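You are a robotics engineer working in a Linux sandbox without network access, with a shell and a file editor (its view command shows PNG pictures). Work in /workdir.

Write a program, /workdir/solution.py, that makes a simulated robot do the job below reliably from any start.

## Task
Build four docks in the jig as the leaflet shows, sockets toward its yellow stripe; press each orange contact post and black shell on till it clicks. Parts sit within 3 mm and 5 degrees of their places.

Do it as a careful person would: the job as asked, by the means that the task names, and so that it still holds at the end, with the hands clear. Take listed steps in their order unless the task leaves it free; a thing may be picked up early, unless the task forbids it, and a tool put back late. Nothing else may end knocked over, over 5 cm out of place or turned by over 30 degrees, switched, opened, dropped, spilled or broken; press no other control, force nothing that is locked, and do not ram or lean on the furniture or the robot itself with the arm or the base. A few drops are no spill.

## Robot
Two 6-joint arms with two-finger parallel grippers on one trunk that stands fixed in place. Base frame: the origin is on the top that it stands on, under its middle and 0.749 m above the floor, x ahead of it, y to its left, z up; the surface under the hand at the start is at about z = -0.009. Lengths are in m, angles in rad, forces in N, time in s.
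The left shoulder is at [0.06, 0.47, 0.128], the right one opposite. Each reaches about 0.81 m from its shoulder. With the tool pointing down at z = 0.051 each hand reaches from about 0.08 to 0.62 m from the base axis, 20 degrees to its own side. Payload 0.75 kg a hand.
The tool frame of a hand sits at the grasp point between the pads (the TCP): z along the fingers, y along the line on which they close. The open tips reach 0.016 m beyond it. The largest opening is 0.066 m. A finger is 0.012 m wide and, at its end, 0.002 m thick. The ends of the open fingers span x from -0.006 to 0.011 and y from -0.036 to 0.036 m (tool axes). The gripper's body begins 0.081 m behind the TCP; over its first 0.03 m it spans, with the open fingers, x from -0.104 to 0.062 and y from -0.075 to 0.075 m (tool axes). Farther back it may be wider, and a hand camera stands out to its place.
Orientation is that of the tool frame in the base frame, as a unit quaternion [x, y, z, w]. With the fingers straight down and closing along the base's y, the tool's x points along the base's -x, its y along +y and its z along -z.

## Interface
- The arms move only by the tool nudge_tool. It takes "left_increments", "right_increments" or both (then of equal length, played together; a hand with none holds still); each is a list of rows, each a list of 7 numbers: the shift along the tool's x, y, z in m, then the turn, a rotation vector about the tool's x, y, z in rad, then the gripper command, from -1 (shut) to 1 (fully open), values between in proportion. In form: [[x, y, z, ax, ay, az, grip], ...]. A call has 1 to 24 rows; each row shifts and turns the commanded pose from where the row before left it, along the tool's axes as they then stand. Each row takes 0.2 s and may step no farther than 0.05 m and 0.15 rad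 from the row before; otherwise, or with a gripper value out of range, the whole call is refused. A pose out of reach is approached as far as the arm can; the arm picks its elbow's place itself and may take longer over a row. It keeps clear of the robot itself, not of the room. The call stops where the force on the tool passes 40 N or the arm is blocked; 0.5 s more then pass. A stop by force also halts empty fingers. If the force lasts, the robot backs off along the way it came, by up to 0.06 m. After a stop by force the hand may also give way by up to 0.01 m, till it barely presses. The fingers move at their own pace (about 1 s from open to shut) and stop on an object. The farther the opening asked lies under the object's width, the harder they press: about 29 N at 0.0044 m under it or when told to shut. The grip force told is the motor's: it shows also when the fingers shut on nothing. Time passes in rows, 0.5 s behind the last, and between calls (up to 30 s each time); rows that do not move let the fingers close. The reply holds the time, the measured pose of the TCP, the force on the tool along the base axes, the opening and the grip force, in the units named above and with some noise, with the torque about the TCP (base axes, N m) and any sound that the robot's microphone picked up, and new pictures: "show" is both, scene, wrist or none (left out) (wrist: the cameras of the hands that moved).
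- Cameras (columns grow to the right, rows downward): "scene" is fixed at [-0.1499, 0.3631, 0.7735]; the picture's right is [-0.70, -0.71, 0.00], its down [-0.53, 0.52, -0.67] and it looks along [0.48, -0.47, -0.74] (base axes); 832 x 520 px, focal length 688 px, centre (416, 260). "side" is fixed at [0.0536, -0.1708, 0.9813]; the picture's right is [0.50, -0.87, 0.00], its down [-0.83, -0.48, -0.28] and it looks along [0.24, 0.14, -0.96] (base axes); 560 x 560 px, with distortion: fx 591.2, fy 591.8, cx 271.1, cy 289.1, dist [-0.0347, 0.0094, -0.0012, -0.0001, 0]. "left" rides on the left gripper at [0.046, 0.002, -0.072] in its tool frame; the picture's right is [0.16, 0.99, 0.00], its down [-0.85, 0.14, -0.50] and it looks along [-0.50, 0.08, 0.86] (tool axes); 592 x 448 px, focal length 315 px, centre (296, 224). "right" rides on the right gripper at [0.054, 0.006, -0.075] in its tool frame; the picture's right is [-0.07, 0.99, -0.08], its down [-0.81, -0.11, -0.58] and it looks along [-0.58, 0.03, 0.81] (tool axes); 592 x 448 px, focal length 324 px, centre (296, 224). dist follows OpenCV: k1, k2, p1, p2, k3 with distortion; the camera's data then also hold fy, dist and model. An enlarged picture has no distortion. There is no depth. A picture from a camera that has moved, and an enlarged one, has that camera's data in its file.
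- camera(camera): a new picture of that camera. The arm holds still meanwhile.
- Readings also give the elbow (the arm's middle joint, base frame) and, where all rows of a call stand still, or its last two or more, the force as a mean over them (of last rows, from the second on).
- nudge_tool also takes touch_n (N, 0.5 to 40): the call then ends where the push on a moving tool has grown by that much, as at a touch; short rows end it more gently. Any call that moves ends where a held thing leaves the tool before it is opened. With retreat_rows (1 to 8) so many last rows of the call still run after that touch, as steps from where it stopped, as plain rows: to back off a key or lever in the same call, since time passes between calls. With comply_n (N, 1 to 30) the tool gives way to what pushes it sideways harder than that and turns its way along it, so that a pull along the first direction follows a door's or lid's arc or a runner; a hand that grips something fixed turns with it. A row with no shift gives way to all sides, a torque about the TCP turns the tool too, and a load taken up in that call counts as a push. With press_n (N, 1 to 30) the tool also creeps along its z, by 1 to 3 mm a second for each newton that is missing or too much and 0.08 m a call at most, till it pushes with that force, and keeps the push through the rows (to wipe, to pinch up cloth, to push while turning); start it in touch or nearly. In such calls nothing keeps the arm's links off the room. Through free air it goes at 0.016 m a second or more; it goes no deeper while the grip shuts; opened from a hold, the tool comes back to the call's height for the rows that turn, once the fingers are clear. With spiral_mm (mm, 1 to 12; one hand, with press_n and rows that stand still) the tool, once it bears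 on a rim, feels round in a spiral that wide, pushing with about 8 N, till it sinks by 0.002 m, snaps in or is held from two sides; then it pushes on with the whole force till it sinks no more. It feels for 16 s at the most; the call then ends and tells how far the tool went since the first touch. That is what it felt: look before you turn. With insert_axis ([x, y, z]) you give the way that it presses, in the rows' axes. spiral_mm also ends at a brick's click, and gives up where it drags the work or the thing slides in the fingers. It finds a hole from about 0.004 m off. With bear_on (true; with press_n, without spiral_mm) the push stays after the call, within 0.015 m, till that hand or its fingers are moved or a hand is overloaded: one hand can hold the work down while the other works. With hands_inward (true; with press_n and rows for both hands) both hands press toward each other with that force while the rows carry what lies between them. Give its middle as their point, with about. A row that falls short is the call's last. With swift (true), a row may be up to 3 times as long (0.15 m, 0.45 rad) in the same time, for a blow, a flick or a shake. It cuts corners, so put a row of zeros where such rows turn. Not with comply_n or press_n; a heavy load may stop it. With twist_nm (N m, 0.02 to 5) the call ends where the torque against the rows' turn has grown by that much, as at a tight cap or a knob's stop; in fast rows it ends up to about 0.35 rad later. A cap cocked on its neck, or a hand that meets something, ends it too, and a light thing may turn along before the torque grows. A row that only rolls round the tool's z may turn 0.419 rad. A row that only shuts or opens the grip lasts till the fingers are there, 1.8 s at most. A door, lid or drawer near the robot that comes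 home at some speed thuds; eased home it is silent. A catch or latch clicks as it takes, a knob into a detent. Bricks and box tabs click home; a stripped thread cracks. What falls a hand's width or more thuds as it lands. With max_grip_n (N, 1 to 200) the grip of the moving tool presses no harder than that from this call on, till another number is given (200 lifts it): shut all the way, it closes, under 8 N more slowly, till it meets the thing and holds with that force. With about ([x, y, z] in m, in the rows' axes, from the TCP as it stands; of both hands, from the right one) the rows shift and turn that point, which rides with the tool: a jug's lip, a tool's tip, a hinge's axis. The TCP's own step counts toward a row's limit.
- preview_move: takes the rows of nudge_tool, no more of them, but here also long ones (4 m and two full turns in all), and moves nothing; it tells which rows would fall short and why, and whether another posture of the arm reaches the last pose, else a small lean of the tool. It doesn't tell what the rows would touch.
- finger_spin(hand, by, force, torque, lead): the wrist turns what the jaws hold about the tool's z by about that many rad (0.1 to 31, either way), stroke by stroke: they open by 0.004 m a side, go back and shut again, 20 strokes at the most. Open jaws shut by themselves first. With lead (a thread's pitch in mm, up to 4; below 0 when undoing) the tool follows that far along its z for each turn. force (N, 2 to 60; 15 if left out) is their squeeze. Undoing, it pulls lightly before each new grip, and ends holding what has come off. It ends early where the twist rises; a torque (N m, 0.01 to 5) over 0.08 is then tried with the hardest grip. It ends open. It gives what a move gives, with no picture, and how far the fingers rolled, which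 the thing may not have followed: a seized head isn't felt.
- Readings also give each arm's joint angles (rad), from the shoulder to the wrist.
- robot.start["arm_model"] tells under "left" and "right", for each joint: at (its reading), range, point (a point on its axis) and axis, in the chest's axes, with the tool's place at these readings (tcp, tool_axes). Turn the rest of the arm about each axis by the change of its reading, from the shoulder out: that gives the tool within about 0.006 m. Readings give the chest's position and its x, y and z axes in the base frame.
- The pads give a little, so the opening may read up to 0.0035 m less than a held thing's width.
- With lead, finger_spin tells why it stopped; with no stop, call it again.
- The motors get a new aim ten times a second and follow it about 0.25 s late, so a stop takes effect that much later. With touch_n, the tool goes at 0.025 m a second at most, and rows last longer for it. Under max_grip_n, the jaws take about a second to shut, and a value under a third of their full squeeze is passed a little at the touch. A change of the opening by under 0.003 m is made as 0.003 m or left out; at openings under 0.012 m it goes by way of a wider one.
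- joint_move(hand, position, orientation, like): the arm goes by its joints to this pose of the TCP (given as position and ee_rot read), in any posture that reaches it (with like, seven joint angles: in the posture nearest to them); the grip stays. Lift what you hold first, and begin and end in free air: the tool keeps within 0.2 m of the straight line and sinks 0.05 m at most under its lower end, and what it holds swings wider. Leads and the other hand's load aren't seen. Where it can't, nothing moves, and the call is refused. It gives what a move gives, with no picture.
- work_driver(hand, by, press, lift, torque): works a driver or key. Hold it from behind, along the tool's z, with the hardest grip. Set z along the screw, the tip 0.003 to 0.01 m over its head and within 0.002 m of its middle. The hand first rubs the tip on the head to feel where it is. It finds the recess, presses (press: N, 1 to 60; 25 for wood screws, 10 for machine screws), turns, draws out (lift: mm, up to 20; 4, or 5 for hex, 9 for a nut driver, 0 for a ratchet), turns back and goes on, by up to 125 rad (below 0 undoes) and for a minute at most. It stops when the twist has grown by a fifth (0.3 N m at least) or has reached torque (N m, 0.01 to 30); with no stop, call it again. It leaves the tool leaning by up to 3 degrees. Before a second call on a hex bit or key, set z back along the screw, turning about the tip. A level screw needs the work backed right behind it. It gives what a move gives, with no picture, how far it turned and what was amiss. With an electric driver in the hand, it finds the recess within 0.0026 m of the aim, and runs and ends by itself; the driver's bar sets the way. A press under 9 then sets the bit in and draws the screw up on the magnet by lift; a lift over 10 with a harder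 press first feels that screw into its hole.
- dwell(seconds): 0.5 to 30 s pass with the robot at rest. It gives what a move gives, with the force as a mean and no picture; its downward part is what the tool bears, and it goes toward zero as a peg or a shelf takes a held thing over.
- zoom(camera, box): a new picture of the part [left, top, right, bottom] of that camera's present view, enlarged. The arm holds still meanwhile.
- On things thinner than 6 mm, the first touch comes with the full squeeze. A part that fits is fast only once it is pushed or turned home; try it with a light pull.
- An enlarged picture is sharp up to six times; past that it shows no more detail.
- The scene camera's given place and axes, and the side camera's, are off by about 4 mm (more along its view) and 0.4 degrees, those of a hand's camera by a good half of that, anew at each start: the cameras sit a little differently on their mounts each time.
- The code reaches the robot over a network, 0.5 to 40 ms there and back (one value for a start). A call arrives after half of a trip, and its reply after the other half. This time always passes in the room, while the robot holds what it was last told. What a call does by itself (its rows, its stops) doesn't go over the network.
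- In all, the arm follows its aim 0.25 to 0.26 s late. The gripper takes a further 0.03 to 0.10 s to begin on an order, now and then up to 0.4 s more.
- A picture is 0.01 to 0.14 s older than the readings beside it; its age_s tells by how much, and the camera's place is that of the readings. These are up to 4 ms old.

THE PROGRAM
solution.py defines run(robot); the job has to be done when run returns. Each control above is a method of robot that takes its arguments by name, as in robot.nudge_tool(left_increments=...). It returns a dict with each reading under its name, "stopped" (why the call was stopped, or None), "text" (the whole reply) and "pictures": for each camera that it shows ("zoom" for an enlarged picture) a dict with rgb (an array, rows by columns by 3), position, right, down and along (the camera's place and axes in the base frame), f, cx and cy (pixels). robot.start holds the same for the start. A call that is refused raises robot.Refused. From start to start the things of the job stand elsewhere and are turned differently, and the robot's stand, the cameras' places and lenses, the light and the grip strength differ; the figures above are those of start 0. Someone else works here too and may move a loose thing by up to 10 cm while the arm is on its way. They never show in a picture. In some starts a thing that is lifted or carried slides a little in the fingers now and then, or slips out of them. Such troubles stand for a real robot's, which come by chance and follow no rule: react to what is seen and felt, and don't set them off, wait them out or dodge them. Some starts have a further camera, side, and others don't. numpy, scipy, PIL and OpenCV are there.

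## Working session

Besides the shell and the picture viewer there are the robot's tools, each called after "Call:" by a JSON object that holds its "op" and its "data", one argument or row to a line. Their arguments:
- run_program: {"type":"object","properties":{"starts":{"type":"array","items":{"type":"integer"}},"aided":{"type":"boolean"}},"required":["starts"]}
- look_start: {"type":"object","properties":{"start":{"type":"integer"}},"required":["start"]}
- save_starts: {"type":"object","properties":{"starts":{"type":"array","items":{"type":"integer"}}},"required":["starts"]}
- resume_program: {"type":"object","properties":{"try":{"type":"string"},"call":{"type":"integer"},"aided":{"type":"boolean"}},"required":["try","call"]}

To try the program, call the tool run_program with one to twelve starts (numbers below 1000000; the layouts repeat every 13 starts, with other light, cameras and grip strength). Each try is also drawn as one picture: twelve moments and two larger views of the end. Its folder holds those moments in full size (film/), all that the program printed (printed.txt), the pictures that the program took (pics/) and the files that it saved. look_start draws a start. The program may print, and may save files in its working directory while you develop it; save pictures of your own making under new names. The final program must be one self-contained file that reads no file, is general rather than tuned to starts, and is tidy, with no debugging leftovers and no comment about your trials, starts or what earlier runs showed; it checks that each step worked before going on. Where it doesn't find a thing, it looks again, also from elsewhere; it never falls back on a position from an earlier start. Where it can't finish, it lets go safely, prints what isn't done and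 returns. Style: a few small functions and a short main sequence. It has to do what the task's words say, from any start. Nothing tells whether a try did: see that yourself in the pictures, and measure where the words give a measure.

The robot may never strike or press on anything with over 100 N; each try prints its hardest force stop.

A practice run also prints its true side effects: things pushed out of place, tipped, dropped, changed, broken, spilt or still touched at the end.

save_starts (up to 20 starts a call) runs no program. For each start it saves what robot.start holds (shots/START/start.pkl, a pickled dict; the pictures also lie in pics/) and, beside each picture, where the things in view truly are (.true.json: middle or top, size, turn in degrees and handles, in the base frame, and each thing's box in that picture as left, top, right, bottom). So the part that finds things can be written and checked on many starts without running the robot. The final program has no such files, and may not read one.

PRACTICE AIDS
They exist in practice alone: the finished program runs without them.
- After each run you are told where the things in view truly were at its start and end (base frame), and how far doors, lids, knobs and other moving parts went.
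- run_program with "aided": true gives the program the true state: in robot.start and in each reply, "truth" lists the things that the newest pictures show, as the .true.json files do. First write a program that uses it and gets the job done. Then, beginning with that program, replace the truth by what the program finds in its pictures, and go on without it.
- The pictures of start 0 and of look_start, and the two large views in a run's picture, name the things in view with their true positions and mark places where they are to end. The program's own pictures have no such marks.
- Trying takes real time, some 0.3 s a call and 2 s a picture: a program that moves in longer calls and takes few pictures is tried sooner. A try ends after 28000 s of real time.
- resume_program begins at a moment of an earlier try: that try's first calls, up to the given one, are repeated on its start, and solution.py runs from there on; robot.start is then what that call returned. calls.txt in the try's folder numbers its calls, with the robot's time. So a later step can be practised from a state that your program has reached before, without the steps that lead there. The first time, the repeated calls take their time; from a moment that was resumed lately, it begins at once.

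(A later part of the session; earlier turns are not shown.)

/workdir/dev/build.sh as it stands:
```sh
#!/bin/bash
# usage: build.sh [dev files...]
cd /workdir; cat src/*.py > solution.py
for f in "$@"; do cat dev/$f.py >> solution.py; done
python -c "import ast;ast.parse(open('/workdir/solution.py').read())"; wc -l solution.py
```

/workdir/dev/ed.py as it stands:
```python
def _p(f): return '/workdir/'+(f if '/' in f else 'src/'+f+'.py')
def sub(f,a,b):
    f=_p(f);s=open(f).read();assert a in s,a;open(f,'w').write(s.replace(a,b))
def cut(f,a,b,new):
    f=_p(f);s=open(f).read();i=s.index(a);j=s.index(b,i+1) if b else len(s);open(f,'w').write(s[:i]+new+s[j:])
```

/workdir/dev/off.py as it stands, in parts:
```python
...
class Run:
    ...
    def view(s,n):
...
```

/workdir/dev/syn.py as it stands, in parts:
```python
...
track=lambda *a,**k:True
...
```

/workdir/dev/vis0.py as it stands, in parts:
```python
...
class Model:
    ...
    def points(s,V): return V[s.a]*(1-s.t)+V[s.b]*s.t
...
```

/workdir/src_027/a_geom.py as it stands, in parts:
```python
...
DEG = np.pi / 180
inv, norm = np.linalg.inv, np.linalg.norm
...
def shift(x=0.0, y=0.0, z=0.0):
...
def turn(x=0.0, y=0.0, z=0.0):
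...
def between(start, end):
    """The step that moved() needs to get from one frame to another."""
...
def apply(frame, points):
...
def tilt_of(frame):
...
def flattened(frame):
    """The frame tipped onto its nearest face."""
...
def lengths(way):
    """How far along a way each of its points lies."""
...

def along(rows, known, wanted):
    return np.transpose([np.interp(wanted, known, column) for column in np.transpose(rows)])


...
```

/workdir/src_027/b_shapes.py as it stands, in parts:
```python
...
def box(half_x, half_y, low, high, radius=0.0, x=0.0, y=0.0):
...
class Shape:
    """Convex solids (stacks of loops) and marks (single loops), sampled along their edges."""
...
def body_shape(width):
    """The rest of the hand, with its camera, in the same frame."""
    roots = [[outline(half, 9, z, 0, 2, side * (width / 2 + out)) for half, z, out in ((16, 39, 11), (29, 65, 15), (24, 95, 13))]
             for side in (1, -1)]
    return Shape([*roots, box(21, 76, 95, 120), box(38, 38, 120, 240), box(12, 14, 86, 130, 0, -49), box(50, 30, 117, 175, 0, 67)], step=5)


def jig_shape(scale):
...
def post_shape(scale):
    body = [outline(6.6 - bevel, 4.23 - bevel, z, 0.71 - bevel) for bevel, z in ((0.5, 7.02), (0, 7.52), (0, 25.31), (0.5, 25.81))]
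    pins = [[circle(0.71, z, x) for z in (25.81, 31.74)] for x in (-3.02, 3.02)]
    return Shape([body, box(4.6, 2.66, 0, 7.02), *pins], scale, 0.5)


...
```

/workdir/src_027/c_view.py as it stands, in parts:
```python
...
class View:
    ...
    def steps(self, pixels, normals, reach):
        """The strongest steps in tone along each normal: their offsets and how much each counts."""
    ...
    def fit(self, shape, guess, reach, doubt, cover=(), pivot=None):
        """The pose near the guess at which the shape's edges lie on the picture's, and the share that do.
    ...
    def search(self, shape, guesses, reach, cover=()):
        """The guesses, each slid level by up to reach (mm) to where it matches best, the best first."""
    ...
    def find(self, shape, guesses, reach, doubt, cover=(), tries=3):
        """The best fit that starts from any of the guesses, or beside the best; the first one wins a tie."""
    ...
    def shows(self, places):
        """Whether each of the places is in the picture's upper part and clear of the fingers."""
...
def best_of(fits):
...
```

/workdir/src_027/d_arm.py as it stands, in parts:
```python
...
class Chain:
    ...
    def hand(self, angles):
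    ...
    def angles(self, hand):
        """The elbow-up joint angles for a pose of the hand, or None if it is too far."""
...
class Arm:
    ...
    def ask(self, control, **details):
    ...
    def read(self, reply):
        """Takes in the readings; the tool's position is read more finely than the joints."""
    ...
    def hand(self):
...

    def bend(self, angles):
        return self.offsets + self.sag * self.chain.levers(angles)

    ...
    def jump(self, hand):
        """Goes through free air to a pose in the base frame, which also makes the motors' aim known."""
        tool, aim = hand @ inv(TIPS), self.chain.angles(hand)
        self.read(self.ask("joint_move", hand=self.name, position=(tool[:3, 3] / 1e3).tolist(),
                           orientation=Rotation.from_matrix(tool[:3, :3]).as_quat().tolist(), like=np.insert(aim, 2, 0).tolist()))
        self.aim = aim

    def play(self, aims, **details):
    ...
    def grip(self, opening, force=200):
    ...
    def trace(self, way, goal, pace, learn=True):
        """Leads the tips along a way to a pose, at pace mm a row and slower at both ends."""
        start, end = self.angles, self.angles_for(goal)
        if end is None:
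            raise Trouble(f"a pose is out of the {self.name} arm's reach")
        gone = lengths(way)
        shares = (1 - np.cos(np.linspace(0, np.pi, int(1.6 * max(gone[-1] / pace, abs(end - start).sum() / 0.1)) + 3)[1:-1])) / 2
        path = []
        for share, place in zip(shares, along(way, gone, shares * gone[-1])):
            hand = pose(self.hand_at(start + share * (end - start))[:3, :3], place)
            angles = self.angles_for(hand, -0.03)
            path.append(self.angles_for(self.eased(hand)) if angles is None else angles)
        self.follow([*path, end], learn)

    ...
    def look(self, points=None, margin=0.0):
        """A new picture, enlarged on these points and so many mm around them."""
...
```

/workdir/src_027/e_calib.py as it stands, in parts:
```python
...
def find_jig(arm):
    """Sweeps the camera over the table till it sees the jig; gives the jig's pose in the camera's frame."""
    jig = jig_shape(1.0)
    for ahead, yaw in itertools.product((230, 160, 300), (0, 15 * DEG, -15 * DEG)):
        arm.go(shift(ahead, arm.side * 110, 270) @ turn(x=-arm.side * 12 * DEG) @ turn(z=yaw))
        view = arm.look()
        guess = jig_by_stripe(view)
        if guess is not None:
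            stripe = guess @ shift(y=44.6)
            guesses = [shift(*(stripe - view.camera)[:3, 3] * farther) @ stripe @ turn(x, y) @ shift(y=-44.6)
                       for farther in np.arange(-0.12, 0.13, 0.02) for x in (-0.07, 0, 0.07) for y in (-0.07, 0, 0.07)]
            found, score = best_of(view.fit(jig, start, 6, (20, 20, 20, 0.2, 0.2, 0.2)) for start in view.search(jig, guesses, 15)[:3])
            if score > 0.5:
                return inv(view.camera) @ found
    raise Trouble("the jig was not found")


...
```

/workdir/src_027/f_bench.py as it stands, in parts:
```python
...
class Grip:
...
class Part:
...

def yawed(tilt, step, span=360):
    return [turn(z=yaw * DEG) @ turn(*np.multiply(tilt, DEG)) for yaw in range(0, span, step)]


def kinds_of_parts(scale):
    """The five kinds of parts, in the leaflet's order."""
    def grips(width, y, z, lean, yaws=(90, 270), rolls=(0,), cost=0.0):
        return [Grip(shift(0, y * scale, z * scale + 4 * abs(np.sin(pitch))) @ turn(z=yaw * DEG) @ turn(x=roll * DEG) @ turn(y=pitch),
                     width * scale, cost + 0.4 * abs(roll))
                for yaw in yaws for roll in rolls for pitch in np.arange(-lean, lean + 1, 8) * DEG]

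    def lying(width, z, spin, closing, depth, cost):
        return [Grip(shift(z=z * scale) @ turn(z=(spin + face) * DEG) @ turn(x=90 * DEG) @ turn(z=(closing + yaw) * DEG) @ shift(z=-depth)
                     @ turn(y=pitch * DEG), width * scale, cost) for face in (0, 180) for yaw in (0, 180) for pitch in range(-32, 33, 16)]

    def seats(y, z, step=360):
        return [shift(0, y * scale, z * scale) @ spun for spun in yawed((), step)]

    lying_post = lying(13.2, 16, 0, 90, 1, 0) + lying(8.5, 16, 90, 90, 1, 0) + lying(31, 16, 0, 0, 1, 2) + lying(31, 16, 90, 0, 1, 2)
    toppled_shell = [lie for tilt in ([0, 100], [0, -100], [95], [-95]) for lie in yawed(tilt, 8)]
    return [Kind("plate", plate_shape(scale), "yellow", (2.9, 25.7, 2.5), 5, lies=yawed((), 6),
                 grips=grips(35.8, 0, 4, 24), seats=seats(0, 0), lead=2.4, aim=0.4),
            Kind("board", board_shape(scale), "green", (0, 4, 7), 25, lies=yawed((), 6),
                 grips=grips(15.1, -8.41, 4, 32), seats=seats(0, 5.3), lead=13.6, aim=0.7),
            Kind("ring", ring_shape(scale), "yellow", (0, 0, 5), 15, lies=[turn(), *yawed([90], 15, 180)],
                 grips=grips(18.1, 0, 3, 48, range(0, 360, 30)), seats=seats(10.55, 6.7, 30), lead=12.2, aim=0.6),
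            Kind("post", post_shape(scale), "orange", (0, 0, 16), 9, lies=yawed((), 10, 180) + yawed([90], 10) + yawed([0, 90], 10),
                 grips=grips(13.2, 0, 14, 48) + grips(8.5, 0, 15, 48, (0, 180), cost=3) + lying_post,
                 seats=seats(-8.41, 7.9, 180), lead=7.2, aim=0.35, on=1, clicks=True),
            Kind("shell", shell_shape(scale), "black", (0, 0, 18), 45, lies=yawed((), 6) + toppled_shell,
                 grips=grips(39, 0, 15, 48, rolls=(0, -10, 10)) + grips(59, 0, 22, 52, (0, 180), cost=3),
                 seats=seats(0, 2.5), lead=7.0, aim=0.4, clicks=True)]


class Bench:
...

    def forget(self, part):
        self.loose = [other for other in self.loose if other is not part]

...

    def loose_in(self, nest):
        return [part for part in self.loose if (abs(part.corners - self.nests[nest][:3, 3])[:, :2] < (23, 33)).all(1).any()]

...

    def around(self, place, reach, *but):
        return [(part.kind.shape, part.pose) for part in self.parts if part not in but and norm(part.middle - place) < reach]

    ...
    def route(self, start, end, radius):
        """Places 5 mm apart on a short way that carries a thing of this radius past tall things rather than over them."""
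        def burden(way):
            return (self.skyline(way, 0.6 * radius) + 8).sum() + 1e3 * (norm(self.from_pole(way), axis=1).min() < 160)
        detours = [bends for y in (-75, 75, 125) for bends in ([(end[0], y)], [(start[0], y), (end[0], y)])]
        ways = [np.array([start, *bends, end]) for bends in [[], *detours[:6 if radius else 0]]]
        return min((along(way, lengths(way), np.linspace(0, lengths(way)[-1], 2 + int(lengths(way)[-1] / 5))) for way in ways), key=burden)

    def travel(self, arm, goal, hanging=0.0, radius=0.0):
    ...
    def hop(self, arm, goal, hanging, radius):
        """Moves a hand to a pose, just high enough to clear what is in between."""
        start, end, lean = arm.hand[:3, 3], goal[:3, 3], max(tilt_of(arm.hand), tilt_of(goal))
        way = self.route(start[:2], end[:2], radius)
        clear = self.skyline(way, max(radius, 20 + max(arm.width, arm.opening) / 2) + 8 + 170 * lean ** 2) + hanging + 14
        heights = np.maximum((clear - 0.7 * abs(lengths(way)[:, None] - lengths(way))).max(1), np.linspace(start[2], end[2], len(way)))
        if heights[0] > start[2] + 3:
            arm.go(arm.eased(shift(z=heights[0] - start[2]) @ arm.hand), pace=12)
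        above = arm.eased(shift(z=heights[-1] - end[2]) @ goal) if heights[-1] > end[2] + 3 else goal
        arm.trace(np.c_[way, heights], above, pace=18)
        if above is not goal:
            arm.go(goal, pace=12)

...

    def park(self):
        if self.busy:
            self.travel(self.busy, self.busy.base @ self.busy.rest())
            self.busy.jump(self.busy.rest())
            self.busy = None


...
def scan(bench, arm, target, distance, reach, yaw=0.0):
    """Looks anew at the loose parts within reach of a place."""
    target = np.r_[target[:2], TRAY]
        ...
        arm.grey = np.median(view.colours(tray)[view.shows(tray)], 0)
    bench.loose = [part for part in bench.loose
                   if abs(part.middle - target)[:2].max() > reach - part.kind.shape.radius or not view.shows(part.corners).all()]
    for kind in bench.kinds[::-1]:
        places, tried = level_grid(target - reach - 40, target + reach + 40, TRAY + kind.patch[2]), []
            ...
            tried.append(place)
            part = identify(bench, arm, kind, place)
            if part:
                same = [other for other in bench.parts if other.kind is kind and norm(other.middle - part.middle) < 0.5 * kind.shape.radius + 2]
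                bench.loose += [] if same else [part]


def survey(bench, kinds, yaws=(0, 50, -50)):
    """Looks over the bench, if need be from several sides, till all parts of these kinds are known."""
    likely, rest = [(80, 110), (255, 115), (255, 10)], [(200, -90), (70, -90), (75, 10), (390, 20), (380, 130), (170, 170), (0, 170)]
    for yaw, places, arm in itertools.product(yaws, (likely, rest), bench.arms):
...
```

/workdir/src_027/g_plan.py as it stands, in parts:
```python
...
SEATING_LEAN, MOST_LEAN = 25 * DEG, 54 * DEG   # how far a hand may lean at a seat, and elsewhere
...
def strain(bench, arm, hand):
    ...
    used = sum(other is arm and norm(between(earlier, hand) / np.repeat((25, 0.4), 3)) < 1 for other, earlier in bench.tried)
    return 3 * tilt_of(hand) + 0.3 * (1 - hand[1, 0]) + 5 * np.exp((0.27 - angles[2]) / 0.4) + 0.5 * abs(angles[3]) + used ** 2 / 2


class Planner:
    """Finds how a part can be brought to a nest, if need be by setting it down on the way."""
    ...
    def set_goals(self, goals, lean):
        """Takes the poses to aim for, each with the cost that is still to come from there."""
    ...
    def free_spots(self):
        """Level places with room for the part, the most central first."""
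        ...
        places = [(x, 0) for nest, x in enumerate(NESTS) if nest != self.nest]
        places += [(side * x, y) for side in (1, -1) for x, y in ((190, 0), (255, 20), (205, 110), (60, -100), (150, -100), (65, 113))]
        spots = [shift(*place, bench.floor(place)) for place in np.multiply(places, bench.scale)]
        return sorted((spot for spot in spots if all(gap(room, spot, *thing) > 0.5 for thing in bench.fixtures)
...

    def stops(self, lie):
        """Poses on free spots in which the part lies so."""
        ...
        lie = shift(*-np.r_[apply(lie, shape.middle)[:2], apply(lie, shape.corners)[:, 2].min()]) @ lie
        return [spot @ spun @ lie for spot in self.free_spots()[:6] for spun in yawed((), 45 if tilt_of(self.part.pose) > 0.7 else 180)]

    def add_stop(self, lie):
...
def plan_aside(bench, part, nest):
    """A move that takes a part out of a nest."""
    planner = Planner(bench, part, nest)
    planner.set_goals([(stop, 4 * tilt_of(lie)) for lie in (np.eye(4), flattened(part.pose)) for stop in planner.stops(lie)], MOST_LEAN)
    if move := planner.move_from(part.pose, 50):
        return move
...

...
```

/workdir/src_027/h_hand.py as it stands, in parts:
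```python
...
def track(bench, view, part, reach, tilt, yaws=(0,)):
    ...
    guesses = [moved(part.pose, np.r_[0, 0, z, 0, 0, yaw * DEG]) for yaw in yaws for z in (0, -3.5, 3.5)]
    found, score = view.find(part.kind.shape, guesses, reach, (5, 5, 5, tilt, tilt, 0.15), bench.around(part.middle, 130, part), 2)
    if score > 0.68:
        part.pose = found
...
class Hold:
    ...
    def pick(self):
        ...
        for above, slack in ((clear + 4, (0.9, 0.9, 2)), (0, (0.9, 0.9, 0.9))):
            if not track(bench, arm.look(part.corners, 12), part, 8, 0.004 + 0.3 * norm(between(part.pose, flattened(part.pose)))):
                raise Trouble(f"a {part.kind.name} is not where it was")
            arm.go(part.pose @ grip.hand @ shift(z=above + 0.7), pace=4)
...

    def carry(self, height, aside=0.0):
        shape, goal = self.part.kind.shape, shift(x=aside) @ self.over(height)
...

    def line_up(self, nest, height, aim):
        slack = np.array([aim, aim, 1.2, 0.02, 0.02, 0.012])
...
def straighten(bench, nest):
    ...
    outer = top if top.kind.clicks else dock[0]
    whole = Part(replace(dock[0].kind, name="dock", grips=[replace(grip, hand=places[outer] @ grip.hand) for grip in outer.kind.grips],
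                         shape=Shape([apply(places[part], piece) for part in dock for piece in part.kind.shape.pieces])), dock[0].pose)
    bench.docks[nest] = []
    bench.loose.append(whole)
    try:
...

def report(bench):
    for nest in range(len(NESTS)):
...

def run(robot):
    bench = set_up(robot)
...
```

```bash
cd /workdir/dev; cat > e.py <<'E'
from ed import *
def doc(f,head,text):
    ind=' '*(len(head)-len(head.lstrip())+4)
    sub(f,'\n'+head+'\n','\n'+head+'\n'+ind+'"""'+text+'"""\n')
# ---- long lines
sub('b_shapes','''    return Shape([*roots, box(21, 76, 95, 120), box(38, 38, 120, 240), box(12, 14, 86, 130, 0, -49), box(50, 30, 117, 175, 0, 67)], step=5)
''','''    blocks = [box(21, 76, 95, 120), box(38, 38, 120, 240), box(12, 14, 86, 130, 0, -49), box(50, 30, 117, 175, 0, 67)]
    return Shape(roots + blocks, step=5)
''')
sub('b_shapes','''0.71 - bevel) for bevel, z in''','''0.71 - bevel)
            for bevel, z in''')
sub('e_calib','''            found, score = best_of(view.fit(jig, start, 6, (20, 20, 20, 0.2, 0.2, 0.2)) for start in view.search(jig, guesses, 15)[:3])
''','''            found, score = best_of(view.fit(jig, start, 6, (20, 20, 20, 0.2, 0.2, 0.2))
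                                   for start in view.search(jig, guesses, 15)[:3])
''')
sub('e_calib','''        view = arm.look()
        jig, score = view.find(jig_shape(scale), [turn(z=by * DEG) for by in (0, -1, 1, -2, 2)], 20, (10, 10, 10, 0.1, 0.1, 0.1), tries=1)
        jig, score = view.fit(jig_shape(scale), jig, 4, (10, 10, 10, 0.1, 0.1, 0.1))
''','''        view, doubt = arm.look(), (10, 10, 10, 0.1, 0.1, 0.1)
        jig, score = view.find(jig_shape(scale), [turn(z=by * DEG) for by in (0, -1, 1, -2, 2)], 20, doubt, tries=1)
        jig, score = view.fit(jig_shape(scale), jig, 4, doubt)
''')
cut('f_bench','''    def grips(width, y, z, lean''','''    toppled_shell =''','''    def grips(width, y, z, lean, yaws=(90, 270), rolls=(0,), cost=0.0):
        return [Grip(shift(0, y * scale, z * scale + 4 * abs(np.sin(pitch))) @ turn(z=yaw * DEG)
                     @ turn(x=roll * DEG) @ turn(y=pitch), width * scale, cost + 0.4 * abs(roll))
                for yaw in yaws for roll in rolls for pitch in np.arange(-lean, lean + 1, 8) * DEG]

    def lying(width, spin, closing, cost):
        return [Grip(shift(z=16 * scale) @ turn(z=(spin + face) * DEG) @ turn(x=90 * DEG) @ turn(z=(closing + yaw) * DEG)
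                     @ shift(z=-1) @ turn(y=pitch * DEG), width * scale, cost)
                for face in (0, 180) for yaw in (0, 180) for pitch in range(-32, 33, 16)]

    def seats(y, z, step=360):
        return [shift(0, y * scale, z * scale) @ spun for spun in yawed((), step)]

    lying_post = lying(13.2, 0, 90, 0) + lying(8.5, 90, 90, 0) + lying(31, 0, 0, 2) + lying(31, 90, 0, 2)
    toppled_post = yawed([90], 10) + yawed([0, 90], 10)
''')
sub('f_bench','lies=yawed((), 10, 180) + yawed([90], 10) + yawed([0, 90], 10),','lies=yawed((), 10, 180) + toppled_post,')
sub('f_bench','''        return min((along(way, lengths(way), np.linspace(0, lengths(way)[-1], 2 + int(lengths(way)[-1] / 5))) for way in ways), key=burden)
''','''        return min((spaced(way, 5) for way in ways), key=burden)
''')
sub('a_geom','''def along(rows, known, wanted):
    return np.transpose([np.interp(wanted, known, column) for column in np.transpose(rows)])
''','''def along(way, distances):
    """The places so far along a way."""
    return np.transpose([np.interp(distances, lengths(way), column) for column in np.transpose(way)])


def spaced(way, step):
    """The same way in even steps."""
    length = lengths(way)[-1]
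    return along(way, np.linspace(0, length, 2 + int(length / step)))
''')
sub('d_arm','''        gone = lengths(way)
        shares = (1 - np.cos(np.linspace(0, np.pi, int(1.6 * max(gone[-1] / pace, abs(end - start).sum() / 0.1)) + 3)[1:-1])) / 2
        path = []
        for share, place in zip(shares, along(way, gone, shares * gone[-1])):
''','''        length, path = lengths(way)[-1], []
        rows = int(1.6 * max(length / pace, abs(end - start).sum() / 0.1)) + 3
        shares = (1 - np.cos(np.linspace(0, np.pi, rows)[1:-1])) / 2
        for share, place in zip(shares, along(way, shares * length)):
''')
sub('f_bench','''        heights = np.maximum((clear - 0.7 * abs(lengths(way)[:, None] - lengths(way))).max(1), np.linspace(start[2], end[2], len(way)))
''','''        ramps = (clear - 0.7 * abs(lengths(way)[:, None] - lengths(way))).max(1)
        heights = np.maximum(ramps, np.linspace(start[2], end[2], len(way)))
''')
sub('f_bench','''            if part:
                same = [other for other in bench.parts if other.kind is kind and norm(other.middle - part.middle) < 0.5 * kind.shape.radius + 2]
                bench.loose += [] if same else [part]
''','''            if part and not bench.knows(part):
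                bench.loose.append(part)
''')
sub('f_bench','''    def forget(self, part):
''','''    def knows(self, part):
        near = 0.5 * part.kind.shape.radius + 2
        return any(other.kind is part.kind and norm(other.middle - part.middle) < near for other in self.parts)

    def forget(self, part):
''')
sub('f_bench','''    likely, rest = [(80, 110), (255, 115), (255, 10)], [(200''','''    likely = [(80, 110), (255, 115), (255, 10)]
    rest = [(200''')
sub('g_plan','''    return 3 * tilt_of(hand) + 0.3 * (1 - hand[1, 0]) + 5 * np.exp((0.27 - angles[2]) / 0.4) + 0.5 * abs(angles[3]) + used ** 2 / 2
''','''    stretch = 5 * np.exp((0.27 - angles[2]) / 0.4)
    return 3 * tilt_of(hand) + 0.3 * (1 - hand[1, 0]) + stretch + 0.5 * abs(angles[3]) + used ** 2 / 2
''')
sub('g_plan','''        places += [(side * x, y) for side in (1, -1) for x, y in ((190''','''        places += [(side * x, y) for side in (1, -1)
                   for x, y in ((190''')
sub('g_plan','''        return [spot @ spun @ lie for spot in self.free_spots()[:6] for spun in yawed((), 45 if tilt_of(self.part.pose) > 0.7 else 180)]
''','''        turns = yawed((), 45 if tilt_of(self.part.pose) > 0.7 else 180)
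        return [spot @ spun @ lie for spot in self.free_spots()[:6] for spun in turns]
''')
sub('g_plan','''    planner = Planner(bench, part, nest)
    planner.set_goals([(stop, 4 * tilt_of(lie)) for lie in (np.eye(4), flattened(part.pose)) for stop in planner.stops(lie)], MOST_LEAN)
''','''    planner, lies = Planner(bench, part, nest), (np.eye(4), flattened(part.pose))
    planner.set_goals([(stop, 4 * tilt_of(lie)) for lie in lies for stop in planner.stops(lie)], MOST_LEAN)
''')
sub('h_hand','''    found, score = view.find(part.kind.shape, guesses, reach, (5, 5, 5, tilt, tilt, 0.15), bench.around(part.middle, 130, part), 2)
''','''    cover = bench.around(part.middle, 130, part)
    found, score = view.find(part.kind.shape, guesses, reach, (5, 5, 5, tilt, tilt, 0.15), cover, 2)
''')
sub('h_hand','''            if not track(bench, arm.look(part.corners, 12), part, 8, 0.004 + 0.3 * norm(between(part.pose, flattened(part.pose)))):
''','''            tilt = 0.004 + 0.3 * norm(between(part.pose, flattened(part.pose)))
            if not track(bench, arm.look(part.corners, 12), part, 8, tilt):
''')
cut('h_hand','''    whole = Part(replace(dock[0].kind''','''    bench.docks[nest] = []
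''','''    grips = [replace(grip, hand=places[outer] @ grip.hand) for grip in outer.kind.grips]
    shape = Shape([apply(places[part], piece) for part in dock for piece in part.kind.shape.pieces])
    whole = Part(replace(dock[0].kind, name="dock", grips=grips, shape=shape), dock[0].pose)
''')
# ---- docstrings
doc('f_bench','def yawed(tilt, step, span=360):','A tilt, turned about the vertical in steps; all three in degrees.')
doc('f_bench','    def around(self, place, reach, *but):','The shapes and poses of the parts near a place.')
doc('f_bench','    def park(self):','Takes the hand that is out back to its rest.')
doc('f_bench','    def loose_in(self, nest):','The loose parts that reach into a nest.')
doc('d_arm','    def bend(self, angles):','How far the joints truly stand from their readings.')
doc('h_hand','    def carry(self, height, aside=0.0):','Brings the part to so far above and beside its goal.')
doc('h_hand','    def line_up(self, nest, height, aim):','Looks and corrects till the part hangs so far above its seat, to within aim.')
doc('h_hand','def report(bench):',"Prints what is done and what isn't.")
doc('h_hand','def run(robot):','Builds the docks one by one, then looks each one over and mends what is amiss.')
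E
python e.py; grep -n "along(" ../src/*.py; grep -nE '^.{127,}$' ../src/*.py; V=1 python syn.py "[110,104]" > /tmp/s3.out; (awk '/^seed 110/{print;exit}{print}' /tmp/s2.out; awk '/^seed 103/{f=1;next}/^seed 104/{print;exit}f{print}' /tmp/s1.out) | diff - /tmp/s3.out
```

```text
../src/a_geom.py:79:def along(way, distances):
../src/a_geom.py:87:    return along(way, np.linspace(0, length, 2 + int(length / step)))
../src/d_arm.py:192:        for share, place in zip(shares, along(way, shares * length)):
../src/b_shapes.py:87:    roots = [[outline(half, 9, z, 0, 2, side * (width / 2 + out)) for half, z, out in ((16, 39, 11), (29, 65, 15), (24, 95, 13))]
../src/d_arm.py:123:        elbow = self.chain.points[1] + 300 * np.sin(angles[1]) * np.array([np.cos(angles[0]), -self.side * np.sin(angles[0]), 0])
../src/d_arm.py:145:                           orientation=Rotation.from_matrix(tool[:3, :3]).as_quat().tolist(), like=np.insert(aim, 2, 0).tolist()))
../src/f_bench.py:158:        """Brings a hand, and what hangs from it, to a pose; the other hand makes room, and turns are made away from the pole."""
../src/f_bench.py:214:    feet = [np.minimum(apply(bench.arms[0].base, piece.reshape(-1, 3)), (1e3, 1e3, 0.6 * eye[2])) for piece in bench.robot.pieces]
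../src/f_bench.py:267:                   if abs(part.middle - target)[:2].max() > reach - part.kind.shape.radius or not view.shows(part.corners).all()]
../src/h_hand.py:60:    offs = min((part.corners - apply(bench.nests[nest] @ seat, part.kind.shape.corners) for seat in part.kind.seats), key=norm)
../src/h_hand.py:332:    """The next step for a nest: counts a part that is in it, clears it of a stray one, straightens its dock, or adds to that."""
22c22
< seed 110 OK (224.1 10.5 11.0 | 0.0 0.0 -90.9) moves 21 worst ['7 ring', '9 shell', '15 post'] cpu 37
---
> seed 110 OK (224.1 10.5 11.0 | 0.0 0.0 -90.9) moves 21 worst ['7 ring', '9 shell', '15 post'] cpu 39
44c44
< seed 104 OK (246.5 -49.1 12.7 | 0.0 0.0 -101.5) moves 21 worst ['6 board', '7 shell', '8 plate'] cpu 35
---
> seed 104 OK (246.5 -49.1 12.7 | 0.0 0.0 -101.5) moves 21 worst ['6 board', '7 shell', '8 plate'] cpu 36
```

```bash
cd /workdir/dev; cat > e.py <<'E'
from ed import *
sub('b_shapes','''(width / 2 + out)) for half, z, out in ((16, 39, 11), (29, 65, 15), (24, 95, 13))]
             for side in (1, -1)]''','''(width / 2 + out))
              for half, z, out in ((16, 39, 11), (29, 65, 15), (24, 95, 13))] for side in (1, -1)]''')
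sub('d_arm','''        elbow = self.chain.points[1] + 300 * np.sin(angles[1]) * np.array([np.cos(angles[0]), -self.side * np.sin(angles[0]), 0])
''','''        outward = np.array([np.cos(angles[0]), -self.side * np.sin(angles[0]), 0])
        elbow = self.chain.points[1] + 300 * np.sin(angles[1]) * outward
''')
sub('d_arm','''        self.read(self.ask("joint_move", hand=self.name, position=(tool[:3, 3] / 1e3).tolist(),
                           orientation=Rotation.from_matrix(tool[:3, :3]).as_quat().tolist(), like=np.insert(aim, 2, 0).tolist()))
''','''        self.read(self.ask("joint_move", hand=self.name, position=(tool[:3, 3] / 1e3).tolist(),
                           orientation=Rotation.from_matrix(tool[:3, :3]).as_quat().tolist(),
                           like=np.insert(aim, 2, 0).tolist()))
''')
sub('f_bench','''Brings a hand, and what hangs from it, to a pose; the other hand makes room, and turns are made away from the pole.''',
'''Brings a hand and its load to a pose; the other hand makes room, and turns are made away from the pole.''')
sub('f_bench','''0.6 * eye[2])) for piece in bench.robot.pieces]''','''0.6 * eye[2]))
            for piece in bench.robot.pieces]''')
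sub('f_bench','''    bench.loose = [part for part in bench.loose
                   if abs(part.middle - target)[:2].max() > reach - part.kind.shape.radius or not view.shows(part.corners).all()]
''','''    bench.loose = [part for part in bench.loose if abs(part.middle - target)[:2].max() > reach - part.kind.shape.radius
                   or not view.shows(part.corners).all()]
''')
sub('h_hand','''    offs = min((part.corners - apply(bench.nests[nest] @ seat, part.kind.shape.corners) for seat in part.kind.seats), key=norm)
''','''    offs = min((part.corners - Part(part.kind, bench.nests[nest] @ seat).corners for seat in part.kind.seats), key=norm)
''')
sub('h_hand','''The next step for a nest: counts a part that is in it, clears it of a stray one, straightens its dock, or adds to that.''',
'''The next step for a nest: counts a part that is in it, clears a stray one, adds one, or straightens the dock.''')
E
python e.py; V=1 python syn.py "[110]" | diff - <(head -22 /tmp/s3.out); ls STOP; ./build.sh rec
```

```text
22c22
< seed 110 OK (224.1 10.5 11.0 | 0.0 0.0 -90.9) moves 21 worst ['7 ring', '9 shell', '15 post'] cpu 40
---
> seed 110 OK (224.1 10.5 11.0 | 0.0 0.0 -90.9) moves 21 worst ['7 ring', '9 shell', '15 post'] cpu 39
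1759 solution.pyls: cannot access 'STOP': No such file or directory
```

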